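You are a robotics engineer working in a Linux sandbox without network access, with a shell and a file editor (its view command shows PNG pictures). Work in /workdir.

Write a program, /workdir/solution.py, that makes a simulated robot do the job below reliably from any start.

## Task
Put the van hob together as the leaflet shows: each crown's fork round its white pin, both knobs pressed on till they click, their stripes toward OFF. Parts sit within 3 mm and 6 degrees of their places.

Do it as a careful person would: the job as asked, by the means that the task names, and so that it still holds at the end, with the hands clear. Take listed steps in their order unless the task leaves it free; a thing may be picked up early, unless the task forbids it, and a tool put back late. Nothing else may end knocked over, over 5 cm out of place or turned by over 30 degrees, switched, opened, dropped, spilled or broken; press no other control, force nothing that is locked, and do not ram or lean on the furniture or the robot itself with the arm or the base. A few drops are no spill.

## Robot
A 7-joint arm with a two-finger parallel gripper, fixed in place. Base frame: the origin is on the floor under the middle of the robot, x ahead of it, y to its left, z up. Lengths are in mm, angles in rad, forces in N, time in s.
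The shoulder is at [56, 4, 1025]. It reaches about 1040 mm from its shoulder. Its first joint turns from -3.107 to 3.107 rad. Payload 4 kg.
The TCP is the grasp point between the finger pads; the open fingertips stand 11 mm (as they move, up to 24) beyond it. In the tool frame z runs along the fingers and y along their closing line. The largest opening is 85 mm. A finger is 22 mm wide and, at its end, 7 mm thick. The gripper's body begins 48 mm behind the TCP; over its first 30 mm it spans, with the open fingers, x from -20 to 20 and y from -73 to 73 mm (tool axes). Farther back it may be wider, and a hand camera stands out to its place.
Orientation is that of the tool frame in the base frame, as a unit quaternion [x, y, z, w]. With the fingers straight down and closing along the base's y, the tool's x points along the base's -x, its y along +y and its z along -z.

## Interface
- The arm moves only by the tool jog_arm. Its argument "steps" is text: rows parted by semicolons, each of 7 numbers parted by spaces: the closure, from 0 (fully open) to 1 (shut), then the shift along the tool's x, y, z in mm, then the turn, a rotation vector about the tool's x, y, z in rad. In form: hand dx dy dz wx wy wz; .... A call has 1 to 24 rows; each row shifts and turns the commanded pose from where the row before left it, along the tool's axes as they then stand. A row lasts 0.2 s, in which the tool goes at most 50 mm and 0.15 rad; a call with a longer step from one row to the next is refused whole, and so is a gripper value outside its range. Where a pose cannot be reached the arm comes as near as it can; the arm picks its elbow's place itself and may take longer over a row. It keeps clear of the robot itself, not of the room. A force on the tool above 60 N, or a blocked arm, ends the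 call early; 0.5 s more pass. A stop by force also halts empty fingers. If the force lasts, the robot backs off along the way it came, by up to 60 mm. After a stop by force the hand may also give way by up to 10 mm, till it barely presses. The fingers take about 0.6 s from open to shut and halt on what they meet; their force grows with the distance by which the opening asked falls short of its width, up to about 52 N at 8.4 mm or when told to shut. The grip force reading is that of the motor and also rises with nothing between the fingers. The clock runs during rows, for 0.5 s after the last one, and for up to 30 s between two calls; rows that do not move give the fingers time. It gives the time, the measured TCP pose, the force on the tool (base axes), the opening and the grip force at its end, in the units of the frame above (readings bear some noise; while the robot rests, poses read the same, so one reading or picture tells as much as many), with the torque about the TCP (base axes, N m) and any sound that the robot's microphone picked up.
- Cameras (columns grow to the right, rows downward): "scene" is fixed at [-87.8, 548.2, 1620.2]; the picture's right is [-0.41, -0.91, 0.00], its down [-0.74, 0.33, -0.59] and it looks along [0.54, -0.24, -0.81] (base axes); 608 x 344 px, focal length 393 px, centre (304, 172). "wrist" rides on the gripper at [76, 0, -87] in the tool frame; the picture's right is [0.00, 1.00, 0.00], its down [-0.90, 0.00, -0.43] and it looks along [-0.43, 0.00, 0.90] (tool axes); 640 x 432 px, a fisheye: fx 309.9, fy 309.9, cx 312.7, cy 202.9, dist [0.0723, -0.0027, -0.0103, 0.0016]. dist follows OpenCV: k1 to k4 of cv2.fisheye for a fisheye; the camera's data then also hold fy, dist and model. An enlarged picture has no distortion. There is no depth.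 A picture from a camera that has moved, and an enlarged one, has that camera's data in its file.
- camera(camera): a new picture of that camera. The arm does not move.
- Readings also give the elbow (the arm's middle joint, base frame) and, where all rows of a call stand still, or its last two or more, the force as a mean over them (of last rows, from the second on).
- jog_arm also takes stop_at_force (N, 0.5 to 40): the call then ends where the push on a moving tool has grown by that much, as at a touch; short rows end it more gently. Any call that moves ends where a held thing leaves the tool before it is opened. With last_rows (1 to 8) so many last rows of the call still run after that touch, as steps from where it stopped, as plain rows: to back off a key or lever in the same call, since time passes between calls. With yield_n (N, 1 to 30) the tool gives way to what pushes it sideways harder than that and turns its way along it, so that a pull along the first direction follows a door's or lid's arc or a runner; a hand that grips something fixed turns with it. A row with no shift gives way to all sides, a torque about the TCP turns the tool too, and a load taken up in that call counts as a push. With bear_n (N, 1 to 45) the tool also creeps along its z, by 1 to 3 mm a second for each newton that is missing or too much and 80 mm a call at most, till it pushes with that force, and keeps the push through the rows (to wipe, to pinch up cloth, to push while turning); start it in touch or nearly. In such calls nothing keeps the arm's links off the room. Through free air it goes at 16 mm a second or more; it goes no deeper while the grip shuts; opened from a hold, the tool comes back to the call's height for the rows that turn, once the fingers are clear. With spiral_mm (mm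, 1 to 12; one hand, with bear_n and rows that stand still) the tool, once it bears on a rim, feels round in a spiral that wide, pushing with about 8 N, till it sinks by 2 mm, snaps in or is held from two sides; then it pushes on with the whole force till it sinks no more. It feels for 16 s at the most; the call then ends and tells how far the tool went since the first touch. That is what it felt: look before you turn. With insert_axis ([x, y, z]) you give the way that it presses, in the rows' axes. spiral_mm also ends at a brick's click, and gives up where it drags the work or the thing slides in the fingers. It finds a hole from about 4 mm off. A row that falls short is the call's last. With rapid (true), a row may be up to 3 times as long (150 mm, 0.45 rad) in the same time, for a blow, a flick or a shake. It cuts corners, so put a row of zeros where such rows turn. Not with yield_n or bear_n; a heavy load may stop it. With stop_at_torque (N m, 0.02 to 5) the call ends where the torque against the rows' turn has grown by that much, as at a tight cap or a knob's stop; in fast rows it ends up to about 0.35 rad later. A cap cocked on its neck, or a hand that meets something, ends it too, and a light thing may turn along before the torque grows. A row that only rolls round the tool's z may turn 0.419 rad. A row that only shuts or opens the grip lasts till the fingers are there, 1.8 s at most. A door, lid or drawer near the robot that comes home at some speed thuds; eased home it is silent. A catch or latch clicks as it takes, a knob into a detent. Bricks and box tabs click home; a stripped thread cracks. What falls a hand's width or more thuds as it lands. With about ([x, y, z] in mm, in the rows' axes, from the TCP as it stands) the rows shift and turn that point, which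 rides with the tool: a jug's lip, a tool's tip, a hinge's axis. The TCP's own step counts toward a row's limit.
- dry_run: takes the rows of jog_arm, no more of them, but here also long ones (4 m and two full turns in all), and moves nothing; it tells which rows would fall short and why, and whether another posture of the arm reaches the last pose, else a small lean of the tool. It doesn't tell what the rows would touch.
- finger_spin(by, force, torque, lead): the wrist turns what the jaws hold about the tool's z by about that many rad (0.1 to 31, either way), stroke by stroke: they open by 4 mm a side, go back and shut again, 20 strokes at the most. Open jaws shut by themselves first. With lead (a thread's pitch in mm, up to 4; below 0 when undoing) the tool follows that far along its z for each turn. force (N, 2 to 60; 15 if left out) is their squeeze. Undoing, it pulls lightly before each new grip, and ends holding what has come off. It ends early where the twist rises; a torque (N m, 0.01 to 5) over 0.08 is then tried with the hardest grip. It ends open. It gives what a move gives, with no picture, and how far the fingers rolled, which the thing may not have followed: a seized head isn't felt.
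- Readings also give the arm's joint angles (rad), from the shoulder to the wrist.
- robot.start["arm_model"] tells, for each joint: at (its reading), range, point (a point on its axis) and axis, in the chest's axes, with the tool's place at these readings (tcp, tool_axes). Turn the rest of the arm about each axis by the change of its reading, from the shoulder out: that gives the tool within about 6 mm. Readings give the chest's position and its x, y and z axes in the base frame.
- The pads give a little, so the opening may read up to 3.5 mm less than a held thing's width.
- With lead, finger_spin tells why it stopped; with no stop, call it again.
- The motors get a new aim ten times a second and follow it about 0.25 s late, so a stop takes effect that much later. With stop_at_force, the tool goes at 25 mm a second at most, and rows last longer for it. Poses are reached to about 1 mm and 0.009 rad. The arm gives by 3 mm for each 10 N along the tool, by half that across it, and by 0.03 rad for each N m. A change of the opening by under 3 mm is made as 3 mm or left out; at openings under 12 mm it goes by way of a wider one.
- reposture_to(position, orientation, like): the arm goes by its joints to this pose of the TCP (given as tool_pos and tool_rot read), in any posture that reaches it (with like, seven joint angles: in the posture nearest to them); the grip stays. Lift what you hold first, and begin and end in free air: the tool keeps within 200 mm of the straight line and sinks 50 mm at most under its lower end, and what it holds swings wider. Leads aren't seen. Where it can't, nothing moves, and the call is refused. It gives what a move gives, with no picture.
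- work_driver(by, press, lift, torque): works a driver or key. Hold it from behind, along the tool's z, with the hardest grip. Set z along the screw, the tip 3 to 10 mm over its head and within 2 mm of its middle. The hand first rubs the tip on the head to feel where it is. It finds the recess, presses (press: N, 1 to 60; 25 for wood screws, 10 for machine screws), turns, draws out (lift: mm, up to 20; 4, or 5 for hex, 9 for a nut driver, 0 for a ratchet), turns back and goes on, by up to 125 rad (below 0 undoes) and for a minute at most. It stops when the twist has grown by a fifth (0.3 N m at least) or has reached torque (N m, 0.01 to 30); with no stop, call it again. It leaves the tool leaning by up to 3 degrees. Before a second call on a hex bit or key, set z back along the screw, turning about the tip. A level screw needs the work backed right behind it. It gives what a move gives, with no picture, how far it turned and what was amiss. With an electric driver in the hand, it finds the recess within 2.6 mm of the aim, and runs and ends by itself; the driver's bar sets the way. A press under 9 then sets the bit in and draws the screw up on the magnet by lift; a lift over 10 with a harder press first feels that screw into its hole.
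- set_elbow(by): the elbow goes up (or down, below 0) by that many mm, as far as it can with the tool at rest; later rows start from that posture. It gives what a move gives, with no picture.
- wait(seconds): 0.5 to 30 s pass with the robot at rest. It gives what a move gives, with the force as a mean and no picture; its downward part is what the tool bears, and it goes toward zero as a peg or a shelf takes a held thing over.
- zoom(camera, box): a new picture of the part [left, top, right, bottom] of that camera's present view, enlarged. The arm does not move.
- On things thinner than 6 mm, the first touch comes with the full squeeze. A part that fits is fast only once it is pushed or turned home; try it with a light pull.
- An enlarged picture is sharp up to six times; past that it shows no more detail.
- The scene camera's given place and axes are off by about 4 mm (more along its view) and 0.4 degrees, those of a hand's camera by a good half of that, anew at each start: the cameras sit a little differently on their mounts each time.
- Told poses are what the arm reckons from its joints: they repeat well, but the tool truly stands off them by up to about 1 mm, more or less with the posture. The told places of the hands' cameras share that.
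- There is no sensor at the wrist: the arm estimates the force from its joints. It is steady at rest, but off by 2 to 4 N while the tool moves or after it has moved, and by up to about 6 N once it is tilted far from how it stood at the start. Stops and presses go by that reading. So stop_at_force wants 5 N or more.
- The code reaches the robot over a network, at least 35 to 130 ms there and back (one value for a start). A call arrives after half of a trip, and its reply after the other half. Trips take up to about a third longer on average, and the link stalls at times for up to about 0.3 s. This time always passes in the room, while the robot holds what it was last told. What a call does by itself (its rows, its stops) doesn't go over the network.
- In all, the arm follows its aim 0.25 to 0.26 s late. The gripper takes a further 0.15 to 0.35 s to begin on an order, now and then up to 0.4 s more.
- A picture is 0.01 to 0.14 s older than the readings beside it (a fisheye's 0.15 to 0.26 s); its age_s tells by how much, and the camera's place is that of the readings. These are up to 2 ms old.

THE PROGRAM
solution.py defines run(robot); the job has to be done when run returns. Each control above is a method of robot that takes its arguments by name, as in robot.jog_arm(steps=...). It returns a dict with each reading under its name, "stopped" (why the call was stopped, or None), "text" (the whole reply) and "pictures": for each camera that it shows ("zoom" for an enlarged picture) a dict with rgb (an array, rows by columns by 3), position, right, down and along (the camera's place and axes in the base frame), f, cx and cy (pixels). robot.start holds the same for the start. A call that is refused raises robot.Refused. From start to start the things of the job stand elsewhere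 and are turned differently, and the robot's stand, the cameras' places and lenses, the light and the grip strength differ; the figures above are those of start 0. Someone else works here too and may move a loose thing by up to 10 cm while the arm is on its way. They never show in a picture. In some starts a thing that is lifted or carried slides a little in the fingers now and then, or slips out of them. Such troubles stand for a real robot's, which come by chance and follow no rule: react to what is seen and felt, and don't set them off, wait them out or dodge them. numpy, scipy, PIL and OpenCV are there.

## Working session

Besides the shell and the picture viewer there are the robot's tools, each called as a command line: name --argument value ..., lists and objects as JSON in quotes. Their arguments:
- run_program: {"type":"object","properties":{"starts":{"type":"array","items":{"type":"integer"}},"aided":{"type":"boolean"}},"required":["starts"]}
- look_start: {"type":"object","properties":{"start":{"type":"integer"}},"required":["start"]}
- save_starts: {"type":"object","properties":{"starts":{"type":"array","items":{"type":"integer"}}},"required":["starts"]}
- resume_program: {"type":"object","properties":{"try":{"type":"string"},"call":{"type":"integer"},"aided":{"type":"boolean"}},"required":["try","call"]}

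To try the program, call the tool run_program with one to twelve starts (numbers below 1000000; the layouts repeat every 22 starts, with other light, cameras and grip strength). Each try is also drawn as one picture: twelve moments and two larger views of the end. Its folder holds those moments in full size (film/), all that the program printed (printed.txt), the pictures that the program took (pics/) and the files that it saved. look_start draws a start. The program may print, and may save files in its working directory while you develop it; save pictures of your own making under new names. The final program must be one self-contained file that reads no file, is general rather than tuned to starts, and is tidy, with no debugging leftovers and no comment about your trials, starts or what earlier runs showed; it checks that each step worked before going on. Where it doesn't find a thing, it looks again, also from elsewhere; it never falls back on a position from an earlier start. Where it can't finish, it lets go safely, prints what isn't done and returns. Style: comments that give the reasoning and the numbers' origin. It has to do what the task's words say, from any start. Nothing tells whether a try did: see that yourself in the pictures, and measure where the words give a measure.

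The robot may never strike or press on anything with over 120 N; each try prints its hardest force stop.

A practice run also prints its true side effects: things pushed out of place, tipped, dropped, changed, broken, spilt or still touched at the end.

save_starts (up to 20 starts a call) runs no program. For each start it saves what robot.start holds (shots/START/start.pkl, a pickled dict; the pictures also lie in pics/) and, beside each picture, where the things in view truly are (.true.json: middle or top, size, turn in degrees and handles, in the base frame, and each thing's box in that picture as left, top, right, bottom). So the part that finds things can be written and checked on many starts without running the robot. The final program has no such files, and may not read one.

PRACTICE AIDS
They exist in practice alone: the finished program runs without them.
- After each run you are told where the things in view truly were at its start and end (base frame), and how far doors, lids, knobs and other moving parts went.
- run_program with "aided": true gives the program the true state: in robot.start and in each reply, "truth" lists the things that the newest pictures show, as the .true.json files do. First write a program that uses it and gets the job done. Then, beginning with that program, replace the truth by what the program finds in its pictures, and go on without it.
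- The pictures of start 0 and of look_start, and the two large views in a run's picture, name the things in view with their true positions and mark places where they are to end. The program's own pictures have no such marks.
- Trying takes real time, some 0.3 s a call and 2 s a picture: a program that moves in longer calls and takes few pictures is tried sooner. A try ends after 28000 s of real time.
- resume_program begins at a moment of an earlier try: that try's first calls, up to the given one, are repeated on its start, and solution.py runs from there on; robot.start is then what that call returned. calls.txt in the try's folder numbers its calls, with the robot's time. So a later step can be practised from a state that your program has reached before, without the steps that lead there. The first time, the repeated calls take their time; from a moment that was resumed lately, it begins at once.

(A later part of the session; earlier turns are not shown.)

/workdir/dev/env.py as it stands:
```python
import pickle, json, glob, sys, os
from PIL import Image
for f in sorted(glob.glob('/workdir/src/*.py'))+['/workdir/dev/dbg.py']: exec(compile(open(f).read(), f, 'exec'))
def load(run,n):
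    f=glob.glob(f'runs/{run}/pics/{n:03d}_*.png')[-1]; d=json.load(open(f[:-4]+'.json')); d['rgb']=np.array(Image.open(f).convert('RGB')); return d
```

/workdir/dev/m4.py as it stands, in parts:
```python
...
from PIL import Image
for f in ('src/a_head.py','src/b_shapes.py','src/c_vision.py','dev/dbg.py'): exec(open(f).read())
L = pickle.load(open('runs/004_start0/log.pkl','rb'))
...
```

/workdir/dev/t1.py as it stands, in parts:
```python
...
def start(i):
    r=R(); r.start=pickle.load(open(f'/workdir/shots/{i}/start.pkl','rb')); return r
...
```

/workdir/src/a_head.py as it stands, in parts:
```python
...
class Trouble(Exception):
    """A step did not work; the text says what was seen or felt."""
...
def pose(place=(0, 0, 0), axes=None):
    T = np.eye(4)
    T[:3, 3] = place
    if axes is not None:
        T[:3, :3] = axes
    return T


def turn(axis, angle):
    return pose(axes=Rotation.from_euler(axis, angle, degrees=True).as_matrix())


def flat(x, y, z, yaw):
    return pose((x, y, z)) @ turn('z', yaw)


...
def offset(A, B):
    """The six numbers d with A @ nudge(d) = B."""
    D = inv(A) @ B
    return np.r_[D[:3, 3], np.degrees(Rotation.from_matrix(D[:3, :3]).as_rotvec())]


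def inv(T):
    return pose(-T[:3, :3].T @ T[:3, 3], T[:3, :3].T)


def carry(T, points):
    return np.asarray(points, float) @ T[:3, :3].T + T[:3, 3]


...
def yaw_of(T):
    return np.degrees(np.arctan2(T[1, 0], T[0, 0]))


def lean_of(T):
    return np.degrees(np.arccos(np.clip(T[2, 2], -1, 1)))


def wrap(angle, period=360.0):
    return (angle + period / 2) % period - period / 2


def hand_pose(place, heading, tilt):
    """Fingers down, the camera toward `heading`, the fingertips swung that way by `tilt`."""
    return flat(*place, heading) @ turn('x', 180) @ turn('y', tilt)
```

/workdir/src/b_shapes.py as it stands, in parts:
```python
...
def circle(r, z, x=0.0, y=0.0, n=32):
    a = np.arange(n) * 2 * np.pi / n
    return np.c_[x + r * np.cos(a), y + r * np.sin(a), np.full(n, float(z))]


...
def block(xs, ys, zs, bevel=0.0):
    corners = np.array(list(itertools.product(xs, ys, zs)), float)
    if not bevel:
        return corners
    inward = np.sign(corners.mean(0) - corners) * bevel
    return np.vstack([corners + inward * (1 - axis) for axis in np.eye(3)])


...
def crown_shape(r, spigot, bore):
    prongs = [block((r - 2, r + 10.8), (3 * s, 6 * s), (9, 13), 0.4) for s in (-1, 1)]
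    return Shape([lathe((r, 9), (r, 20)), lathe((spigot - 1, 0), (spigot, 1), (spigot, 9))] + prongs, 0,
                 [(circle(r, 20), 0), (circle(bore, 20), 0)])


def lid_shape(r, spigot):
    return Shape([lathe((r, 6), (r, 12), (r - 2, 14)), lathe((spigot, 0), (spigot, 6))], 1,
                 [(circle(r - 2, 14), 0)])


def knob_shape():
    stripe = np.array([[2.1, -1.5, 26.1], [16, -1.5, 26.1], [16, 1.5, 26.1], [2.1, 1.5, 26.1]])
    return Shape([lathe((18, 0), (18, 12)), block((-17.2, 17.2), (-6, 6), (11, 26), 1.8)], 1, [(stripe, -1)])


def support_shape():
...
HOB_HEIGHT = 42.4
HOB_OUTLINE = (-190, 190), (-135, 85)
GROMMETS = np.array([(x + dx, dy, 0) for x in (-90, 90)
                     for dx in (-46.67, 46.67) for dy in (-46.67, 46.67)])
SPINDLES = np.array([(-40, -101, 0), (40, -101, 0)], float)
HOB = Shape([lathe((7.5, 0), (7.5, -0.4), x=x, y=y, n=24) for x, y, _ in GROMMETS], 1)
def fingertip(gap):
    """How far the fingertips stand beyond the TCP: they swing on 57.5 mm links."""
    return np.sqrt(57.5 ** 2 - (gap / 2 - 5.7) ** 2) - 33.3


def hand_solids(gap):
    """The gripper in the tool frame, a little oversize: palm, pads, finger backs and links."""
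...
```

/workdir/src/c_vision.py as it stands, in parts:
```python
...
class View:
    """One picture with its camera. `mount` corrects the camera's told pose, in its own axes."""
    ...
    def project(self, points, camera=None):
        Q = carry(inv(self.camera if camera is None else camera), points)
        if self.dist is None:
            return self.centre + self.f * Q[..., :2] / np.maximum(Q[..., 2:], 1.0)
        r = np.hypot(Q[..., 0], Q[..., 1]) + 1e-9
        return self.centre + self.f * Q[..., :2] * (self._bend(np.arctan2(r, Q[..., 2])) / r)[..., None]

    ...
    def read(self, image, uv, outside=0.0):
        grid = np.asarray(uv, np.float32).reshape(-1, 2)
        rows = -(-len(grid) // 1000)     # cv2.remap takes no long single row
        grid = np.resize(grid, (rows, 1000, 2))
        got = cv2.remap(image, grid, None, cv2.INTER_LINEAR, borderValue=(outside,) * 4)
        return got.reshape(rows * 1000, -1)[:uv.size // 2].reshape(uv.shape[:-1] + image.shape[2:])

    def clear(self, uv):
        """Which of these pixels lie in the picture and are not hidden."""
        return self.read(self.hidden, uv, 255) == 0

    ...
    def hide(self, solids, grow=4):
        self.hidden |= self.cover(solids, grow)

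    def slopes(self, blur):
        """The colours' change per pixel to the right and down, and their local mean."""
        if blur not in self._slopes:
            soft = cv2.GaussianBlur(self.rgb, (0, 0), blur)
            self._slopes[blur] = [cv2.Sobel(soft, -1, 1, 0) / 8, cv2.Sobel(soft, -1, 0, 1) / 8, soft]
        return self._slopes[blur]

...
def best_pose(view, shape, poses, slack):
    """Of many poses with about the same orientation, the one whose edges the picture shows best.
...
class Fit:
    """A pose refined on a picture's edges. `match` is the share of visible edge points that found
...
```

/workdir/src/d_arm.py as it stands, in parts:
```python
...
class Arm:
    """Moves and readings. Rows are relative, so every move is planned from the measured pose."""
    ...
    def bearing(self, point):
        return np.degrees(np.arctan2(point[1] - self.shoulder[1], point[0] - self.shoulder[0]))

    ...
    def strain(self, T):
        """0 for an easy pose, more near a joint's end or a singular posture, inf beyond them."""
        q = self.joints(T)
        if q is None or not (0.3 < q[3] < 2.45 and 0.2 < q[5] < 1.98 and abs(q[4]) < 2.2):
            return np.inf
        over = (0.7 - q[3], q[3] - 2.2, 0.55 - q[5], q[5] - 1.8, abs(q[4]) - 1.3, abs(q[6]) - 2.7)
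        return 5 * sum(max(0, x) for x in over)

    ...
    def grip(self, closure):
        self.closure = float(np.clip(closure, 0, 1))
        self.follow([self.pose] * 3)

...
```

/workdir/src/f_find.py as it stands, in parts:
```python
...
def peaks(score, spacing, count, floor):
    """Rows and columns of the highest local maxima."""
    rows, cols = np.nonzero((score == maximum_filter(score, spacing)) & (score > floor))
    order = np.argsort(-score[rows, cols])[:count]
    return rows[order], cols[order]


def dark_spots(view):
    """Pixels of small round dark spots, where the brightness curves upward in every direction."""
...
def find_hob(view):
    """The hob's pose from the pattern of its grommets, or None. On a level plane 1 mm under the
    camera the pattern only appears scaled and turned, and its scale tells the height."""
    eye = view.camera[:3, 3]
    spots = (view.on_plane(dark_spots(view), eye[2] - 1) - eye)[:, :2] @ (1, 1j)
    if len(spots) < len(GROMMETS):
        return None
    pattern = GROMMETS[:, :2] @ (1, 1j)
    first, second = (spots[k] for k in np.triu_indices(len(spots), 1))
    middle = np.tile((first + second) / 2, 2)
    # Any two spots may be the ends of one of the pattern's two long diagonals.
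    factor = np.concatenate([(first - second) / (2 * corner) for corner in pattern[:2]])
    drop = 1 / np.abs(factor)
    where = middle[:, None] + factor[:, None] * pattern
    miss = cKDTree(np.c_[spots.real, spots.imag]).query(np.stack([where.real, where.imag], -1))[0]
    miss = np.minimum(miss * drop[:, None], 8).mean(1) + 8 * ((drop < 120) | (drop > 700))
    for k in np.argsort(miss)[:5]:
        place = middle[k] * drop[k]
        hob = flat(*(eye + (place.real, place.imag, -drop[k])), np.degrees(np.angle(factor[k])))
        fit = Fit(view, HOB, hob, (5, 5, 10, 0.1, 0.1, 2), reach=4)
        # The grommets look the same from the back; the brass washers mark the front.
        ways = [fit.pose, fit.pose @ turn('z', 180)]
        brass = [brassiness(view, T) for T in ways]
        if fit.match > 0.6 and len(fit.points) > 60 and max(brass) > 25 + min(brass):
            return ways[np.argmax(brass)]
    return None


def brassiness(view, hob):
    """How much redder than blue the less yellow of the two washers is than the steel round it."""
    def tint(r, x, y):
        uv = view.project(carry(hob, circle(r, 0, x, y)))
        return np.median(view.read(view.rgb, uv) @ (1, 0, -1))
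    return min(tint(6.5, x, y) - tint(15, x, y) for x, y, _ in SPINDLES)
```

View /workdir/pics/m.png

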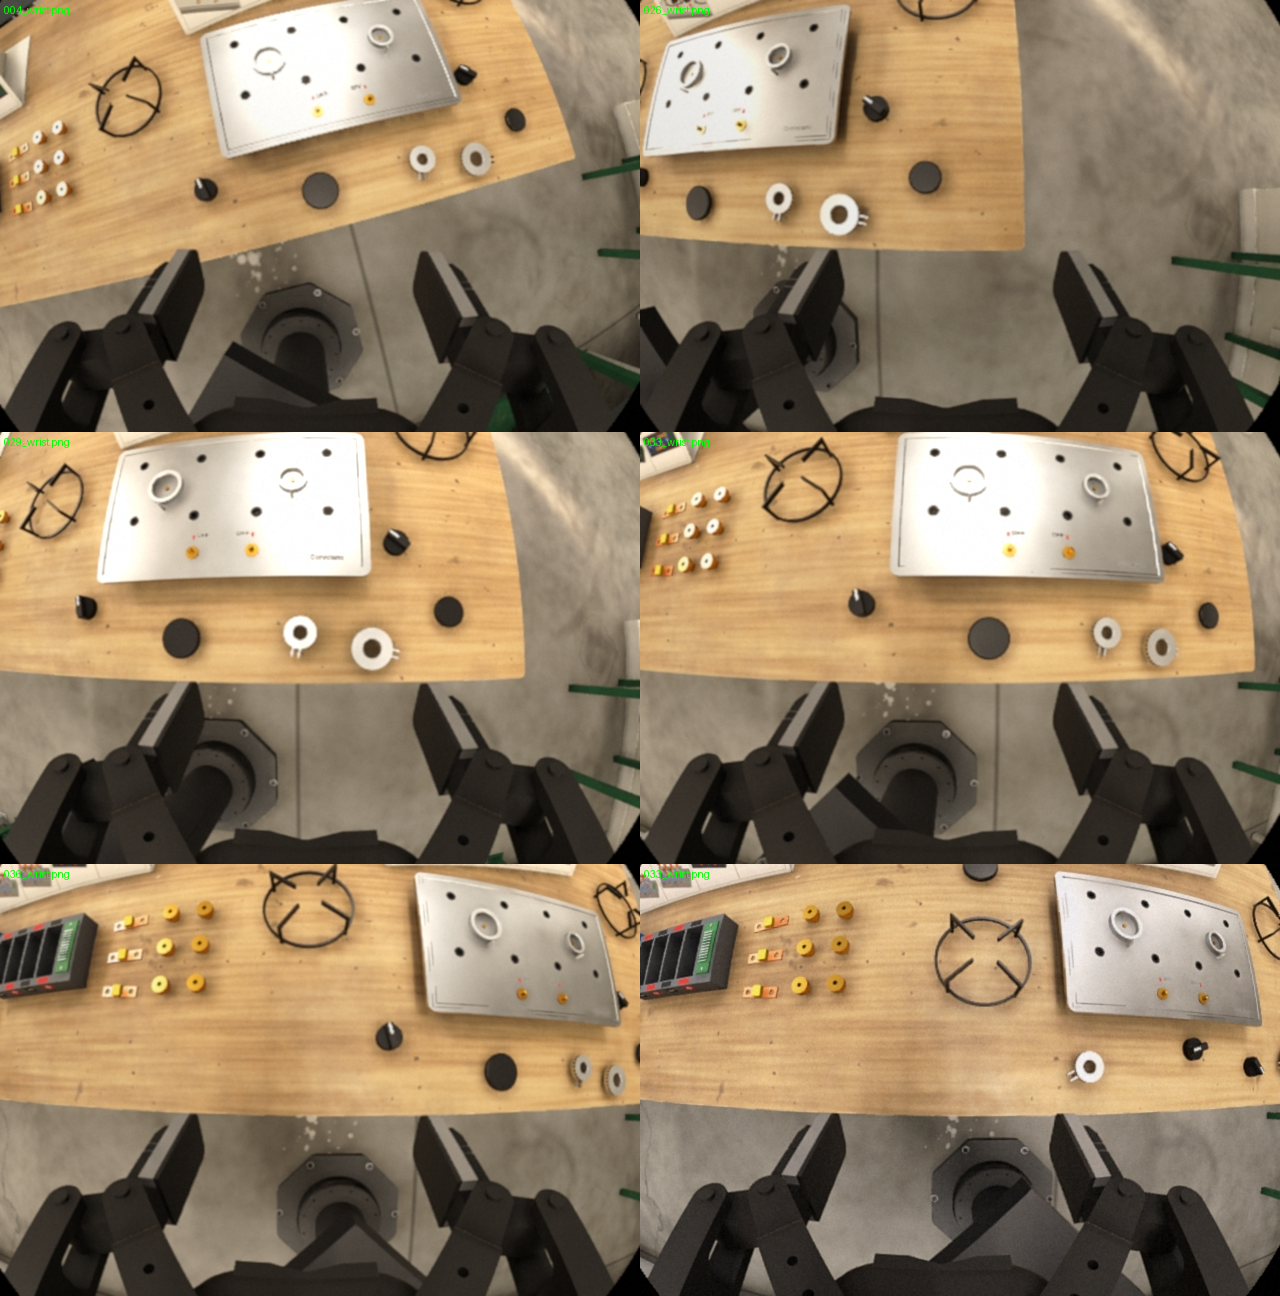

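```bash
cd /workdir; cat >> dev/env.py <<'E'
def views(run):
    """Views of a logged run, in order."""
    L = pickle.load(open(f'/workdir/runs/{run}/log.pkl','rb'))
    fs = sorted(f for f in glob.glob(f'/workdir/runs/{run}/pics/*.png') if not os.path.basename(f).startswith('000_'))
    assert len(fs) >= len(L), (len(fs), len(L))
    for f, l in zip(fs, L): l['file'] = f
    return L
def mk(l, mount=None):
    d = dict(l['pic']); d['rgb'] = np.array(Image.open(l['file']).convert('RGB'))
    v = View(d, l['mount'] if mount is None else mount); v.hide([carry(l['T'], s) for s in hand_solids(l['gap'])]); return v
E
cat > dev/t2.py <<'E'
exec(open('/workdir/dev/env.py').read())
L=views('006_start7'); v=mk(L[0]); c=pickle.load(open('runs/006_start7/cal.pkl','rb'))
sp=dark_spots(v); uv=v.project(carry(c['hob'],GROMMETS))
for u in uv:
    d=np.linalg.norm(sp-u,axis=1); print(u,d.min(),d.argmin())
f=Fit(v,HOB,c['hob'],(5,5,10,.1,.1,2),reach=4); print(f.match,len(f.points),brassiness(v,f.pose),brassiness(v,f.pose@turn('z',180)))
E
python3 dev/t2.py
```

```text
[246.09  95.3 ] 1.1324128166024676 0
[234.71  44.92] 1.1575964497237343 2
[306.41  79.58] 1.5265102718022332 3
[291.55  30.24] 0.6041475347413547 5
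[361.2  67.5] 1.2977867810591281 1
[343.55  19.56] 0.7870743384383029 4
[415.96  57.52] 0.5197929191711284 9
[396.22  11.38] 0.44138657638415046 8
0.5727272727272728 63 76.6796875 0.0
```

```bash
cd /workdir; cat > dev/t3.py <<'E'
exec(open('/workdir/dev/env.py').read())
import time
PITCH=2.0
KINDS=dict(crownL=([(27,20),(12.8,20)],None), crownS=([(21,20),(10,20)],None), lidL=([(28,10)],1), lidS=([(22,10)],1), knob=([(18,8)],1), support=([(64,12.5),(68.5,12.5)],None))
NAMES={'large burner crown':'crownL','small burner crown':'crownS','large burner lid':'lidL','small burner lid':'lidS','hob knob':'knob','pan support':'support'}
def ring_scores(view, rings, dark, grid):
    uv=view.project(grid)
    im=np.log(view.read(view.slopes(1.0)[2],uv)+20); ok=cv2.erode(view.clear(uv).astype(np.uint8),np.ones((3,3)))
    g=(cv2.Sobel(im,-1,1,0)+1j*cv2.Sobel(im,-1,0,1))/8
    power=(np.abs(g)**2).mean(-1)+0.05**2
    field=(g.mean(-1)/np.sqrt(power) if dark else (g*g).mean(-1)/power)*ok
    n=int(max(r for r,_ in rings)/PITCH)+3
    z=(np.arange(-n,n+1)[None]+1j*np.arange(-n,n+1)[:,None])*PITCH
    w=sum(np.exp(-0.5*((np.abs(z)-r)/1.2)**2)/r for r,_ in rings); k=w/w.sum()*np.exp((1 if dark else 2)*1j*np.angle(z))
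    return cv2.filter2D(field.real,-1,k.real)+cv2.filter2D(field.imag,-1,k.imag)
for run in sys.argv[1:]:
    L=views(run); c=pickle.load(open(f'runs/{run}/cal.pkl','rb')); H=c['hob']
    things={}
    for l in L:
        for t in l['truth'] or []:
            if t['name'] in NAMES: things[(t['name'],tuple(t['centre']))]=t
    T=[]
    for t in things.values():
        p=np.array(t['centre'])
        if 'crown' in t['name']: p=carry(flat(*p,t['yaw']-90),(-5.5,0,0))
        T.append((NAMES[t['name']],carry(inv(H),p)[:2]))
    xs,ys=np.meshgrid(np.arange(-620,620,PITCH),np.arange(-380,240,PITCH))
    out={k:[] for k in KINDS}
    t0=time.time()
    for l in L[-4:]:
        v=mk(l)
        for k,(rings,dark) in KINDS.items():
            grid=carry(H,np.dstack([xs,ys,np.full(xs.shape,rings[0][1]-HOB_HEIGHT)]))
            s=ring_scores(v,rings,dark,grid)
            for r,cc in zip(*peaks(s,9,6,0.1)):
                p=np.array([xs[r,cc],ys[r,cc]]); d=[np.linalg.norm(p-q) for _,q in T]; j=int(np.argmin(d))
                out[k].append((round(float(s[r,cc]),2), (T[j][0]+('*' if T[j][0]==k else '')+str(j)+':%.0f'%d[j]) if d[j]<25 else '(%d,%d)'%tuple(p)))
    print(run, round(time.time()-t0,1))
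    for k in out:
        o=sorted(out[k],reverse=True); print('  ',k,'TRUE',' '.join('%.2f/%s'%(a,b.split('*')[1]) for a,b in o if '*' in b),' FALSE',' '.join('%.2f%s'%x for x in [x for x in o if '*' not in x[1]][:4]))
E
python3 dev/t3.py 006_start1 006_start2 006_start3 006_start7
```

```text
006_start1 1.1
   crownL TRUE 0.89/0:1 0.88/0:1 0.84/0:1  FALSE 0.48crownS2:7 0.45crownS2:6 0.44lidS3:15 0.43knob7:16
   crownS TRUE 0.90/2:1 0.89/2:1 0.87/2:1 0.80/2:3  FALSE 0.58crownL0:4 0.51crownL0:2 0.49knob6:7 0.48crownL0:1
   lidL TRUE 0.86/1:5 0.81/1:9 0.67/1:4 0.55/1:6  FALSE 0.74(-126,22) 0.72lidS3:6 0.71lidS3:6 0.69lidS3:7
   lidS TRUE 0.96/3:2 0.90/3:1 0.88/3:2  FALSE 0.87(-114,28) 0.83knob7:3 0.78(-62,26) 0.77knob6:2
   knob TRUE 0.90/7:2 0.89/7:2 0.87/7:3 0.87/6:2 0.86/7:3 0.85/6:4 0.84/6:1 0.73/6:3  FALSE 0.73(60,30) 0.69(114,30) 0.68(-266,98) 0.67(388,160)
   support TRUE 0.75/4:1 0.67/4:1 0.65/4:3 0.64/5:0 0.52/5:2 0.46/5:7 0.44/5:0  FALSE 0.29(-298,-364) 0.25(24,-366) 0.24(132,-64) 0.24(-152,-366)
006_start2 1.0
   crownL TRUE 0.91/0:2 0.86/0:3 0.73/0:3 0.51/0:4  FALSE 0.48knob6:20 0.48crownS2:5 0.47lidS3:16 0.47lidL1:4
   crownS TRUE 0.91/2:2 0.88/2:1 0.81/2:1  FALSE 0.56crownL0:4 0.55crownL0:3 0.54crownL0:6 0.53crownL0:2
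   lidL TRUE 0.96/1:5 0.96/1:3 0.92/1:2 0.91/1:3  FALSE 0.79lidS3:4 0.76lidS3:4 0.74(-128,20) 0.72(-88,20)
   lidS TRUE 0.95/3:4 0.94/3:3 0.86/3:4  FALSE 0.87(-114,28) 0.86knob6:3 0.84knob7:3 0.84knob6:1
   knob TRUE 0.91/7:1 0.90/7:3 0.90/6:3 0.90/6:2 0.86/7:2 0.85/7:8 0.83/6:1 0.65/7:10  FALSE 0.75(316,66) 0.70(58,28) 0.69(-116,28) 0.68(-148,26)
   support TRUE 0.73/5:2 0.65/5:4 0.63/5:2 0.55/4:6 0.41/4:2 0.37/4:3 0.33/5:8 0.33/4:5 0.30/4:9  FALSE 0.24(112,42) 0.23(150,62) 0.23(-164,-364) 0.22(260,-6)
006_start3 1.0
   crownL TRUE 0.89/0:2 0.89/0:2 0.87/0:2 0.83/0:1  FALSE 0.47lidS3:14 0.47lidL1:8 0.47(-108,-206) 0.46knob6:15
   crownS TRUE 0.89/2:1 0.87/2:2 0.87/2:1 0.45/2:4  FALSE 0.60crownL0:6 0.55crownL0:3 0.53knob7:23 0.53knob6:23
   lidL TRUE 0.97/1:1 0.89/1:3 0.86/1:1  FALSE 0.78lidS3:7 0.76lidS3:6 0.75(-124,20) 0.71knob7:8
   lidS TRUE 0.96/3:2 0.92/3:2 0.84/3:3  FALSE 0.87(-114,26) 0.85knob7:5 0.85knob6:5 0.84knob6:1
   knob TRUE 0.92/7:3 0.92/6:5 0.89/7:6 0.85/6:1 0.83/7:0 0.82/6:4 0.81/7:2 0.77/6:1 0.67/7:14  FALSE 0.77(60,28) 0.67(114,28) 0.65(-546,-92) 0.65(-114,32)
   support TRUE 0.69/5:1 0.66/4:2 0.65/5:6 0.60/4:2 0.57/5:2 0.55/5:7 0.49/4:2 0.34/4:12  FALSE 0.28(-300,-364) 0.27(284,18) 0.27(24,-366) 0.26(-154,-366)
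006_start7 1.0
   crownL TRUE 0.90/0:1 0.88/0:1 0.74/0:3 0.62/0:4  FALSE 0.49knob6:18 0.48lidL1:10 0.48crownS2:5 0.47lidL1:4
   crownS TRUE 0.88/2:2 0.88/2:1 0.83/2:2 0.67/2:2  FALSE 0.55crownL0:6 0.54crownL0:5 0.53crownL0:5 0.52knob6:14
   lidL TRUE 0.97/1:0 0.96/1:4 0.93/1:2 0.90/1:0  FALSE 0.77lidS3:8 0.74(-128,22) 0.72lidS3:9 0.70lidS3:6
   lidS TRUE 0.97/3:3 0.94/3:4 0.90/3:3  FALSE 0.88(-114,28) 0.84knob6:3 0.80(-62,26) 0.79knob7:2
   knob TRUE 0.91/6:3 0.85/7:8 0.84/6:1 0.83/7:1 0.81/6:3 0.76/7:2 0.70/7:17 0.65/6:11  FALSE 0.78(58,30) 0.73(342,194) 0.68(-120,30) 0.65(-546,-94)
   support TRUE 0.67/4:3 0.66/4:3 0.54/5:3 0.53/4:3 0.47/5:9 0.33/5:6 0.25/5:2  FALSE 0.24(130,-64) 0.24(-304,-374) 0.24(-158,-376) 0.23(332,238)
```

```bash
cd /workdir; sed -i 's|power=(np.abs(g)\*\*2).mean(-1)+0.05\*\*2|power=maximum_filter((np.abs(g)**2).mean(-1),5)+0.04**2|; s|field=(g.mean(-1)/np.sqrt(power) if dark else (g\*g).mean(-1)/power)\*ok|field=(g.mean(-1)*np.abs(g.mean(-1)) if dark else (g*g).mean(-1))/power*ok|' dev/t3.py; python3 dev/t3.py 006_start1 006_start2 006_start7
```

```text
006_start1 1.2
   crownL TRUE 0.60/0:1 0.59/0:1 0.57/0:1  FALSE 0.31crownS2:8 0.30(-268,94) 0.29lidL1:12 0.29crownS2:8
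   crownS TRUE 0.54/2:1 0.53/2:1 0.52/2:1 0.47/2:1  FALSE 0.36crownL0:1 0.33lidS3:8 0.33crownL0:1 0.31lidS3:3
   lidL TRUE 0.55/1:3 0.46/1:7 0.46/1:2 0.34/1:4  FALSE 0.42(-126,22) 0.39(-88,20) 0.39(-70,20) 0.38lidS3:6
   lidS TRUE 0.68/3:2 0.62/3:1 0.51/3:2  FALSE 0.53(-114,26) 0.45(-62,26) 0.42(128,20) 0.41lidL1:23
   knob TRUE 0.62/7:1 0.61/7:2 0.57/6:1 0.56/7:5 0.55/7:3 0.53/6:3 0.51/6:1 0.49/6:3  FALSE 0.41(374,170) 0.38lidL1:25 0.37(-142,28) 0.36(-260,96)
   support TRUE 0.47/4:1 0.41/5:0 0.41/4:1 0.40/4:3 0.34/5:0 0.28/5:6 0.28/5:0  FALSE 0.19(-268,-68) 0.17(-168,46) 0.15(362,-206) 0.15(-298,-366)
006_start2 1.2
   crownL TRUE 0.59/0:3 0.57/0:2 0.50/0:3 0.32/0:3  FALSE 0.36lidL1:4 0.36lidL1:10 0.32lidL1:2 0.32(124,22)
   crownS TRUE 0.53/2:2 0.49/2:1 0.47/2:1  FALSE 0.40crownL0:6 0.36crownL0:2 0.36crownL0:2 0.35lidS3:2
   lidL TRUE 0.71/1:3 0.70/1:3 0.64/1:1 0.63/1:3  FALSE 0.44(-88,20) 0.44(-128,20) 0.42lidS3:3 0.41lidS3:9
   lidS TRUE 0.69/3:3 0.64/3:3 0.55/3:4  FALSE 0.53(-114,26) 0.46(-64,26) 0.45knob7:7 0.42knob6:6
   knob TRUE 0.60/7:3 0.59/6:3 0.57/7:2 0.56/7:3 0.54/7:7 0.54/6:3 0.54/6:1 0.26/6:11  FALSE 0.44(-144,28) 0.40(-64,32) 0.39(318,68) 0.39(-412,104)
   support TRUE 0.47/5:3 0.43/5:3 0.43/5:2 0.36/4:1 0.27/4:2 0.23/4:3 0.22/4:5 0.21/5:6 0.20/4:9  FALSE 0.17(112,42) 0.17(-170,46) 0.16(-150,44) 0.16(-134,-64)
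006_start7 1.3
   crownL TRUE 0.59/0:1 0.58/0:1 0.48/0:1 0.42/0:3  FALSE 0.36lidL1:10 0.35lidL1:4 0.32lidL1:4 0.32knob6:18
   crownS TRUE 0.51/2:2 0.49/2:2 0.49/2:2 0.40/2:2  FALSE 0.39crownL0:4 0.36crownL0:3 0.35lidS3:7 0.35crownL0:1
   lidL TRUE 0.72/1:0 0.70/1:3 0.65/1:2 0.63/1:0  FALSE 0.45(-128,22) 0.40lidS3:6 0.40lidS3:10 0.39(-88,20)
   lidS TRUE 0.74/3:3 0.67/3:4 0.63/3:2  FALSE 0.53(-114,28) 0.46(-62,26) 0.39knob6:6 0.38(88,22)
   knob TRUE 0.57/6:1 0.55/6:3 0.53/7:1 0.52/6:4 0.49/7:2 0.47/7:8 0.39/6:5 0.36/7:17  FALSE 0.44(342,196) 0.40lidS3:9 0.39(-118,30) 0.38(-62,30)
   support TRUE 0.43/4:3 0.42/4:3 0.39/5:3 0.33/4:2 0.28/5:9 0.22/5:20 0.22/5:20 0.21/5:1 0.16/5:1  FALSE 0.22(294,120) 0.17(-172,48) 0.16(-324,18) 0.16(-150,48)
```

```bash
cd /workdir; python3 - <<'E'
import re
s=open('src/c_vision.py').read()
s+='''

def locate(view, shape, guesses, span, spread, axes=np.eye(3)[:2]):
    """The best fit near any of the guessed poses, each tried up to `span` along two axes."""
    pitch = max(span / 6, 1.5)
    steps = np.arange(-span, span + 0.1, pitch)
    shifts = np.array([pose(np.array(d) @ axes) for d in itertools.product(steps, steps)])
    ranked = sorted((best_pose(view, shape, shifts @ T, pitch) for T in guesses), key=lambda s: -s[0])
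    return max((Fit(view, shape, T, spread, reach=1.5 * pitch) for _, T in ranked[:3]), key=lambda f: f.match)
'''
open('src/c_vision.py','w').write(s)

s=open('src/b_shapes.py').read()
s=s.replace('''HOB_OUTLINE = (-190, 190), (-135, 85)
''','''HOB_BOX = block((-190, 190), (-135, 85), (-HOB_HEIGHT, -2.4))
''')
s+='''

class Kind:
    """A kind of part. It fits in a cylinder of `radius` and `height`, looks the same every `period`
    degrees, and starts to enter its seat `entry` mm above it. From above it shows round edges,
    `rings` (radius, height). It is gripped where it is `width` thick, in one of `grips`."""

    def __init__(self, name, shape, radius, height, period, entry, rings, width, grips):
        self.name, self.shape, self.radius, self.height = name, shape, radius, height
        self.period, self.entry, self.rings, self.width = period, entry, rings, width
        self.turns = [turn('z', a) for a in range(0, 360, period or 15)]
        self.grips = []
        for cost, tip, heading, tilt, twist in grips:
            hold = hand_pose(tip, heading, tilt) @ pose((0, 0, -fingertip(width)))
            # A twisted grip leans round the fin or bar, which then squares itself in the fingers.
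            self.grips.append((cost, pose(tip) @ turn('x', twist) @ inv(pose(tip)) @ hold, hold))

    def spread(self, shift, height, lean):
        return shift, shift, height, lean, lean, 5 if self.period else 0.01


# A grip is (cost, fingertip's place, heading, tilt, twist) in the part's frame. An upright hand
# reaches only some 720 mm out, so far parts need tilt; the cost prefers the plainest grip.

def crown(name, r, spigot, bore):
    # By the rim, with the fork between the fingers, where it stays in sight and clear of them.
    grips = [(abs(aside) / 40 + abs(tilt - 15) / 30, (0, 0, 10), side + aside, tilt, 0)
             for side in (0, 180) for aside in range(-45, 46, 15) for tilt in range(-15, 36, 5)]
    return Kind(name, crown_shape(r, spigot, bore), r + 11, 20, 360, 10.2, [(r, 20), (bore, 20)], 2 * r, grips)


def lid(name, r, spigot):
    # The rim lies 6 to 12 mm over the table, so the lower corner of a tilted finger must be watched.
    grips = [(abs(tilt - 15) / 20, (0, 0, max(5.5, 11 * np.sin(np.radians(tilt)) + 2)), 0, tilt, 0)
             for tilt in range(0, 36, 5)]
    return Kind(name, lid_shape(r, spigot), r, 14, 0, 6, [(r, 10)], 2 * r, grips)


LARGE_CROWN, SMALL_CROWN = crown('large crown', 27, 18.3, 12.8), crown('small crown', 21, 14, 10)
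LARGE_LID, SMALL_LID = lid('large lid', 28, 11), lid('small lid', 22, 8)
# By a bar, near its inner end, where the support is best balanced and the fingers still miss the lid.
SUPPORT = Kind('pan support', support_shape(), 69, 49, 90, 8.7, [(64, 12.5), (68.5, 12.5)], 4,
               [(abs(tilt - 20) / 30 + abs(twist) / 4, (-35, 0, 38), 0, tilt, twist)
                for tilt in range(10, 56, 5) for twist in range(-20, 21, 4)])
# By the fin, with the fingertips just over the knob's skirt, so that they can push it home.
KNOB = Kind('knob', knob_shape(), 18, 26, 360, 11, [(18, 8)], 12,
            [(abs(tilt) / 10 + abs(twist) / 4, (0, 0, 13 + 0.19 * abs(tilt) + 0.1 * abs(twist)), side, tilt, twist)
             for side in (0, 180) for tilt in range(-20, 21, 5) for twist in range(-12, 13, 4)])
KINDS = LARGE_CROWN, SMALL_CROWN, LARGE_LID, SMALL_LID, SUPPORT, KNOB

# The leaflet's steps, with each part's seat in the hob's frame. The pins stand in front of the
# burners (-y), the grommets diagonally round them, and the OFF marks behind the spindles (+y).
STEPS = [('large crown', LARGE_CROWN, flat(-90, 0, 0.8, -90)),
         ('small crown', SMALL_CROWN, flat(90, 0, 0.8, -90)),
         ('large lid', LARGE_LID, flat(-90, 0, 14.3, 0)),
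         ('small lid', SMALL_LID, flat(90, 0, 14.3, 0)),
         ('left pan support', SUPPORT, flat(-90, 0, -8.8, 45)),
         ('right pan support', SUPPORT, flat(90, 0, -8.8, 45)),
         ('left knob', KNOB, flat(-40, -101, 1.7, 90)),
         ('right knob', KNOB, flat(40, -101, 1.7, 90))]
'''
open('src/b_shapes.py','w').write(s)

s=open('src/f_find.py').read()
old=s[s.index("    for k in np.argsort(miss)[:5]:"):s.index("def brassiness")]
new='''    for k in np.argsort(miss)[:5]:
        place = eye + drop[k] * np.array([middle[k].real, middle[k].imag, -1])
        # The grommets look the same from the back; the brass washers mark the front.
        ways = [flat(*place, np.degrees(np.angle(factor[k])) + half) for half in (0, 180)]
        brass = [brassiness(view, T) for T in ways]
        if miss[k] < 2.5 and max(brass) > 25 + min(brass):
            return ways[np.argmax(brass)]
    return None


'''
s=s.replace(old,new)
s=s.replace('''    def tint(r, x, y):
        uv = view.project(carry(hob, circle(r, 0, x, y)))
        return np.median(view.read(view.rgb, uv) @ (1, 0, -1))
    return min(tint(6.5, x, y) - tint(15, x, y) for x, y, _ in SPINDLES)
''','''    def tint(r, x, y):
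        uv = view.project(carry(hob, circle(r, 0, x, y)))
        return np.mean(view.read(view.rgb, uv) @ (1, 0, -1))
    return min(tint(5, x, y) - tint(20, x, y) for x, y, _ in SPINDLES)


def ring_sightings(view, kind, floor, span):
    """(score, place) where a part of this kind seems to stand on the plane `floor` (a pose), within
    span = (x, y) of its origin. The picture is laid onto the level of the part's round edges, and
    the score tells how well its edges there run along such rings."""
    pitch = 2.0
    xs, ys = np.meshgrid(*(np.arange(-s, s, pitch) for s in span))
    uv = view.project(carry(floor, np.dstack([xs, ys, np.full(xs.shape, kind.rings[0][1])])))
    plan = np.log(view.read(view.slopes(1.0)[2], uv) + 20)
    slope = (cv2.Sobel(plan, -1, 1, 0) + 1j * cv2.Sobel(plan, -1, 0, 1)) / 8
    # A single ring is a black disc, brighter outside. For the others an edge may go either way,
    # which doubling its angle takes care of. Slopes under 0.04 are the wood's grain.
    order = len(kind.rings)
    edges = (slope * (np.abs(slope) if order == 1 else slope)).mean(-1)
    edges /= maximum_filter(np.square(np.abs(slope)).mean(-1), 5) + 0.04 ** 2
    edges *= cv2.erode(view.clear(uv).astype(np.uint8), np.ones((3, 3)))
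    steps = pitch * np.arange(-(kind.radius // 2) - 3, kind.radius // 2 + 4)
    z = steps + 1j * steps[:, None]
    weight = sum(np.exp(-0.5 * ((np.abs(z) - r) / 1.2) ** 2) / r for r, _ in kind.rings)
    rings = weight / weight.sum() * np.exp(1j * order * np.angle(z))
    score = cv2.filter2D(edges.real, -1, rings.real) + cv2.filter2D(edges.imag, -1, rings.imag)
    score *= 1.4 if kind is SUPPORT else 1.0    # its own bars and legs break up its thin hoop
    return [(score[r, c], carry(floor, (xs[r, c], ys[r, c], 0))) for r, c in zip(*peaks(score, 15, 5, 0.3))]


def stand_fit(view, kind, place):
    """The fit of an upright part within 12 mm of a place: first where it is, then how it is turned."""
    spread = kind.spread(3, 1.5, 0.3)
    fit = locate(view, kind.shape, [flat(*place, a) for a in range(0, kind.period or 1, 30)], 12, spread)
    if kind.period:
        fit = locate(view, kind.shape, [fit.pose @ turn('z', a) for a in range(0, kind.period, 5)], 0, spread)
    return fit
''')
open('src/f_find.py','w').write(s)
E
cat > src/g_bench.py <<'E'


class Bench:
    """What is known of the table: the hob, the parts seen lying about and those already in place."""

    def __init__(self, hob):
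        self.hob, self.sightings, self.placed = hob, [], []

    @property
    def table(self):
        return self.hob[2, 3] - HOB_HEIGHT

    @property
    def highest(self):
        """The top of the tallest thing on the table; the white pins stand 20 mm over the hob."""
        return self.hob[2, 3] + max([20] + [seat[2, 3] + kind.height for kind, seat in self.placed])

    def scan(self, view, middle, span):
        """Notes what this picture shows on the table within span = (x, y) of a point."""
        view.hide([carry(self.hob, HOB_BOX)], 0)
        floor = flat(*middle[:2], self.table, yaw_of(self.hob))
        self.sightings += [(score, kind, place) for kind in KINDS
                           for score, place in ring_sightings(view, kind, floor, span)]

    def forget(self, place, radius, kind=None):
        self.sightings = [s for s in self.sightings
                          if np.linalg.norm((s[2] - place)[:2]) > radius or kind not in (None, s[1])]

    def things(self):
        """The sightings that no better one overlaps."""
        kept = []
        for score, kind, place in sorted(self.sightings, key=lambda s: -s[0]):
            if all(np.linalg.norm(place - p) > 0.75 * (kind.radius + k.radius) for _, k, p in kept):
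                kept.append((score, kind, place))
        return kept

    def likeliest(self, kind):
        """Where to look for a part of this kind, or None. A sighting that nothing contests comes first."""
        own = [s for s in self.things() if s[1] is kind] or [s for s in self.sightings if s[1] is kind]
        return max(own, key=lambda s: s[0])[2] if own else None

    def obstacles(self, kind, place):
        """Upright cylinders (x, y, radius, top) in the hob's frame for all but the part at `place`."""
        place = carry(inv(self.hob), place)
        found = [(carry(inv(self.hob), p), k) for score, k, p in self.things() if score > 0.42]
        found += [(seat[:3, 3], k) for k, seat in self.placed]
        return np.array([(x, y, 9, 13) for x, y, _ in SPINDLES if np.hypot(x - place[0], y - place[1]) > 9]
                        + [(*p[:2], k.radius, p[2] + k.height) for p, k in found
                           if np.linalg.norm((p - place)[:2]) > 0.6 * (kind.radius + k.radius)])

    def room(self, points, obstacles):
        """The least distance from these points to an obstacle, the hob or the leaflet."""
        p = carry(inv(self.hob), points)
        x, y, z = p.T[:, :, None]
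        to_parts = np.maximum(np.hypot(x - obstacles[:, 0], y - obstacles[:, 1]) - obstacles[:, 2],
                              z - obstacles[:, 3])
        to_hob = np.maximum(HOB_BOX.min(0) - p, p - HOB_BOX.max(0)).max(1)
        # The leaflet stands some 150 mm behind the burners, leans back and is 265 mm tall.
        to_leaflet = np.maximum(140 + 0.45 * (z + HOB_HEIGHT) - y, z + HOB_HEIGHT - 280)
        return min(to_parts.min(), to_hob.min(), to_leaflet.min())


def hand_points(gap):
    """Points all over the gripper and the camera's housing, in the tool frame."""
    solids = hand_solids(gap) + [block((30, 105), (-45, 45), (-135, -70))]
    return np.unique(np.vstack([(s[:, None] + s).reshape(-1, 3) / 2 for s in solids]).round(), axis=0)


def choose_grip(arm, bench, kind, part, seat, shunned):
    """The easiest way from the part's pose to its seat. Gives the part's pose and the seat's, each
    turned to its best likeness, and the tool's pose in the part's frame as it takes and holds it.
    Tool poses near those in `shunned`, which were tried in vain, cost extra."""
    points = hand_points(min(kind.width + 18, 85))

    def cheapest(T, grip, obstacles, avoid):
        options = [(np.inf, T)]
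        for likeness in (T @ R for R in kind.turns):
            tool = likeness @ grip
            cost = arm.strain(tool)
            if cost < np.inf:
                room = bench.room(carry(tool, points), obstacles)
                cost += np.inf if room < 1 else max(0, 12 - room) / 3
                cost += sum(3 for S in avoid if np.linalg.norm(offset(S, tool)) < 25)
                options.append((cost + abs(wrap(yaw_of(tool) - arm.bearing(tool[:3, 3]))) / 300, likeness))
        return min(options, key=lambda o: o[0])

    by_part, by_seat = bench.obstacles(kind, part[:3, 3]), bench.obstacles(kind, seat[:3, 3])
    best = (np.inf,)
    for cost, take, hold in sorted(kind.grips, key=lambda g: g[0]):
        if cost < best[0]:
            here, there = cheapest(part, take, by_part, shunned), cheapest(seat, hold, by_seat, [])
            best = min(best, (cost + here[0] + there[0], here[1], there[1], take, hold), key=lambda b: b[0])
    if best[0] == np.inf:
        raise Trouble('no grip reaches both the %s and its seat' % kind.name)
    return best[1:]
E
cat > dev/t4.py <<'E'
exec(open('/workdir/dev/env.py').read())
import time
NAMES={'large burner crown':LARGE_CROWN,'small burner crown':SMALL_CROWN,'large burner lid':LARGE_LID,'small burner lid':SMALL_LID,'hob knob':KNOB,'pan support':SUPPORT}
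def true_pose(t):
    k=NAMES[t['name']]; x,y,_=t['centre']; z=t['foot_top_z'][0]
    if 'crown' in t['name']: return flat(x,y,z,t['yaw']-90)@pose((-5.5,0,0))
    return flat(x,y,z,t['yaw']+(90 if k is KNOB else 45))
class R: pass
for i in range(20):
    r=R(); r.start=pickle.load(open(f'/workdir/shots/{i}/start.pkl','rb')); a=Arm(r)
    th={}
    for f in glob.glob(f'shots/{i}/pics/*.true.json'):
        for t in json.load(open(f))['things']: th[(t['name'],tuple(t['centre']))]=t
    hob=[t for t in th.values() if t['name']=='van hob']
    print(i, [t['centre'] for t in hob], sum(t['name'] in NAMES for t in th.values()))
E
python3 dev/t4.py
```

```text
0 [] 8
1 [[569.0, 301.0, 771.0]] 8
2 [[640.0, 230.0, 771.0]] 8
3 [] 8
4 [[534.0, 265.0, 771.0]] 8
5 [[534.0, 265.0, 771.0]] 8
6 [] 8
7 [[640.0, 301.0, 771.0]] 8
8 [[605.0, 265.0, 771.0]] 8
9 [] 8
10 [] 8
11 [] 8
12 [[534.0, 265.0, 771.0]] 8
13 [[534.0, 265.0, 771.0]] 8
14 [[569.0, 301.0, 771.0]] 8
15 [] 8
16 [[605.0, 336.0, 771.0]] 8
17 [] 8
18 [[534.0, 336.0, 771.0]] 8
19 [] 8
```

```bash
cd /workdir; cat >> dev/env.py <<'E'
NAMES={'large burner crown':LARGE_CROWN,'small burner crown':SMALL_CROWN,'large burner lid':LARGE_LID,'small burner lid':SMALL_LID,'hob knob':KNOB,'pan support':SUPPORT}
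def true_pose(t):
    k=NAMES[t['name']]; x,y,_=t['centre']; z=t['foot_top_z'][0]
    if 'crown' in t['name']: return flat(x,y,z,t['yaw']-90)@pose((-5.5,0,0))
    return flat(x,y,z,t['yaw']+(90 if k is KNOB else 45))
class Fake:
    def __init__(s,i): s.start=pickle.load(open(f'/workdir/shots/{i}/start.pkl','rb'))
E
cat > dev/t4.py <<'E'
exec(open('/workdir/dev/env.py').read())
import time
KN={0:(569,300),3:(569,300),15:(534,336),17:(534,336)}
for i in range(20):
    r=Fake(i); a=Arm(r)
    th={}
    for f in glob.glob(f'shots/{i}/pics/*.true.json'):
        for t in json.load(open(f))['things']: th[(t['name'],tuple(t['centre']))]=t
    hob=[t['centre'][:2] for t in th.values() if t['name']=='van hob'] or ([KN[i]] if i in KN else [])
    if hob: H=flat(hob[0][0]+17.7,hob[0][1]+17.7,783,-45)
    else:
        H=find_hob(View(r.start['pictures']['scene'],np.eye(4))) if 0 else None
        v=View(r.start['pictures']['scene'],np.eye(4))
        c=[(best_pose(v,HOB,[flat(x+17.7+dx,y+17.7+dy,783,-45) for dx in range(-12,13,3) for dy in range(-12,13,3)],3)[0],x,y) for x in (534,569,605,640) for y in (230,265,301,336)]
        _,x,y=max(c); H=flat(x+17.7,y+17.7,783,-45)
    b=Bench(H); parts=[(NAMES[t['name']],true_pose(t)) for t in th.values() if t['name'] in NAMES]
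    b.sightings=[(0.6,k,P[:3,3]) for k,P in parts]; out=[]; t0=time.time()
    for name,kind,seat in STEPS:
        j=[n for n,(k,P) in enumerate(parts) if k is kind][0]; P=parts.pop(j)[1]
        try:
            P2,S,take,hold=choose_grip(a,b,kind,P,H@seat,[])
            T=P2@take; U=S@hold
            out.append('%s t%d w%d s%.1f/%.1f r%d'%(name[:1]+name.split()[-1][:1],round(180-lean_of(hold)),round(np.linalg.norm(offset(take,hold)[3:])),a.strain(T),a.strain(U),min(99,b.room(carry(T,hand_points(kind.width+18)),b.obstacles(kind,P[:3,3])))))
        except Trouble as e: out.append('**'+name+'**')
        b.forget(P[:3,3],30); b.placed.append((kind,seat))
    print(i,H[:2,3].round(),'|'.join(out),'%.0fs'%(time.time()-t0))
E
python3 dev/t4.py
```

```text
0 [587. 318.] lc t15 w0 s0.0/0.0 r24|sc t0 w0 s0.0/0.0 r29|ll t15 w0 s0.0/0.0 r64|sl t15 w0 s0.0/0.0 r23|ls t20 w0 s0.0/0.0 r71|rs t20 w0 s0.0/0.0 r41|lk t0 w0 s0.2/0.0 r37|rk t0 w0 s0.0/0.4 r83 0s
1 [587. 319.] lc t15 w0 s0.0/0.0 r46|sc t15 w0 s0.3/0.0 r12|ll t20 w0 s0.0/0.0 r16|sl t15 w0 s0.0/0.0 r62|ls t20 w0 s0.0/0.0 r98|rs t25 w0 s0.0/0.0 r57|lk t0 w0 s0.0/0.0 r5|rk t0 w0 s0.0/0.0 r27 0s
2 [658. 248.] lc t0 w0 s0.0/0.0 r12|sc t5 w0 s0.0/0.0 r85|ll t15 w0 s0.1/0.0 r12|sl t15 w0 s0.0/0.0 r58|ls t20 w0 s0.0/0.0 r52|rs t20 w0 s0.0/0.0 r31|lk t0 w0 s0.0/0.0 r49|rk t0 w0 s0.0/0.0 r29 0s
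3 [587. 318.] lc t5 w0 s0.0/0.0 r12|sc t5 w0 s0.0/0.0 r16|ll t15 w0 s0.0/0.0 r33|sl t15 w0 s0.0/0.0 r84|ls t20 w0 s0.0/0.0 r85|rs t20 w0 s0.0/0.0 r56|lk t0 w0 s0.3/0.0 r25|rk t0 w0 s0.0/0.0 r17 0s
4 [552. 283.] lc t10 w0 s0.0/0.0 r16|sc t15 w0 s0.3/0.0 r26|ll t0 w0 s1.0/0.0 r37|sl t15 w0 s0.0/0.0 r83|ls t20 w0 s0.0/0.0 r76|rs t20 w0 s0.0/0.0 r29|lk t0 w0 s0.1/0.0 r79|rk t0 w0 s0.5/0.0 r25 0s
5 [552. 283.] lc t10 w0 s0.0/0.0 r21|sc t15 w0 s0.0/0.6 r4|ll t20 w0 s0.0/0.0 r12|sl t15 w0 s0.0/0.0 r14|ls t20 w0 s0.0/0.0 r36|rs t20 w0 s0.0/0.0 r61|lk t0 w0 s0.0/0.0 r23|rk t0 w0 s0.0/0.0 r40 0s
6 [587. 248.] lc t10 w0 s0.0/0.0 r14|sc t15 w0 s0.0/0.0 r16|ll t15 w0 s0.0/0.0 r49|sl t15 w0 s0.0/0.0 r14|ls t20 w0 s0.0/0.0 r25|rs t20 w0 s0.0/0.0 r55|lk t0 w0 s0.0/0.0 r66|rk t10 w0 s0.0/0.2 r99 0s
7 [658. 319.] lc t15 w0 s0.0/0.0 r22|sc t5 w0 s0.0/0.0 r43|ll t15 w0 s0.0/0.0 r15|sl t15 w0 s0.0/0.0 r40|ls t20 w0 s0.0/0.0 r62|rs t40 w0 s0.3/0.0 r40|lk t0 w0 s0.0/0.0 r15|rk t0 w0 s1.4/0.0 r11 0s
8 [623. 283.] lc t15 w0 s0.0/0.0 r35|sc t15 w0 s0.0/0.0 r77|ll t15 w0 s0.0/0.0 r65|sl t15 w0 s0.0/0.0 r44|ls t20 w0 s0.0/0.0 r75|rs t20 w0 s0.0/0.0 r52|lk t0 w0 s0.2/0.0 r23|rk t0 w0 s0.0/0.0 r27 0s
9 [623. 283.] lc t15 w0 s0.0/0.0 r30|sc t0 w0 s0.0/0.0 r22|ll t15 w0 s0.0/0.0 r60|sl t15 w0 s0.0/0.0 r34|ls t20 w0 s0.0/0.0 r99|rs t20 w0 s0.0/0.0 r57|lk t0 w0 s0.0/0.0 r62|rk t0 w0 s0.0/0.0 r12 0s
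10 [658. 248.] lc t15 w0 s0.0/0.0 r34|sc t0 w0 s0.0/0.1 r13|ll t15 w0 s0.0/0.0 r78|sl t15 w0 s0.1/0.0 r29|ls t15 w0 s0.0/0.0 r69|rs t20 w0 s0.0/0.0 r57|lk t0 w0 s0.1/0.2 r34|rk t0 w0 s0.0/0.0 r15 0s
11 [623. 283.] lc t15 w0 s0.0/0.0 r19|sc t15 w0 s0.0/0.0 r60|ll t0 w0 s0.2/0.0 r22|sl t25 w0 s0.0/0.0 r52|ls t20 w0 s0.0/0.0 r71|rs t55 w0 s1.0/0.0 r34|lk t0 w0 s0.0/0.0 r15|rk t0 w0 s0.0/0.0 r31 0s
12 [552. 283.] lc t10 w0 s0.0/0.0 r33|sc t15 w0 s0.0/0.0 r54|ll t15 w0 s0.0/0.0 r32|sl t15 w0 s0.0/0.0 r39|ls t20 w0 s0.0/0.0 r57|rs t25 w0 s0.0/0.0 r16|lk t0 w0 s0.5/0.0 r66|rk t5 w0 s0.0/0.0 r47 0s
13 [552. 283.] lc t10 w0 s0.0/0.0 r43|sc t10 w0 s0.0/0.0 r14|ll t15 w0 s0.0/0.0 r48|sl t15 w0 s0.0/0.0 r21|ls t20 w0 s0.0/0.0 r40|rs t20 w0 s0.0/0.0 r57|lk t0 w0 s0.0/0.0 r27|rk t0 w0 s0.0/0.0 r43 0s
14 [587. 319.] lc t15 w0 s0.0/0.0 r24|sc t5 w0 s0.0/0.0 r13|ll t15 w0 s0.0/0.0 r70|sl t15 w0 s0.0/0.0 r49|ls t20 w0 s0.0/0.0 r84|rs t30 w0 s0.0/0.0 r42|lk t0 w0 s0.0/0.0 r22|rk t5 w0 s0.4/0.6 r99 0s
15 [552. 354.] lc t15 w0 s0.0/0.1 r51|sc t0 w0 s0.0/0.0 r14|ll t15 w0 s0.0/0.0 r99|sl t15 w0 s0.0/0.0 r71|ls t20 w0 s0.0/0.0 r92|rs t20 w0 s0.0/0.0 r45|lk t0 w0 s1.1/0.0 r30|rk t0 w0 s0.1/0.0 r15 0s
16 [623. 354.] lc t10 w0 s0.0/0.0 r32|sc t15 w0 s0.0/0.0 r26|ll t15 w0 s0.0/0.0 r30|sl t15 w0 s0.0/0.0 r99|ls t15 w0 s0.0/0.0 r60|rs t20 w0 s0.1/0.0 r73|lk t0 w0 s0.0/0.0 r15|rk t0 w0 s0.0/0.0 r31 0s
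17 [552. 354.] lc t10 w0 s0.0/0.0 r12|sc t15 w0 s0.0/0.0 r56|ll t15 w0 s0.0/0.0 r99|sl t15 w0 s0.0/0.0 r37|ls t20 w0 s0.0/0.0 r78|rs t20 w0 s0.0/0.0 r40|lk t0 w0 s0.7/0.0 r55|rk t0 w0 s0.0/0.0 r50 0s
18 [552. 354.] lc t15 w0 s0.0/0.1 r39|sc t0 w0 s0.0/0.0 r34|ll t15 w0 s0.0/0.0 r60|sl t15 w0 s0.0/0.0 r19|ls t15 w0 s0.0/0.0 r64|rs t15 w0 s0.0/0.0 r43|lk t0 w0 s0.0/0.0 r17|rk t0 w0 s0.0/0.0 r53 0s
19 [623. 354.] lc t10 w0 s0.0/0.0 r22|sc t15 w0 s0.0/0.0 r33|ll t15 w0 s0.0/0.0 r93|sl t15 w0 s0.0/0.0 r14|ls t20 w0 s0.1/0.0 r96|rs t35 w0 s0.0/0.0 r65|lk t0 w0 s0.9/0.0 r22|rk t0 w4 s0.0/0.0 r77 0s
```

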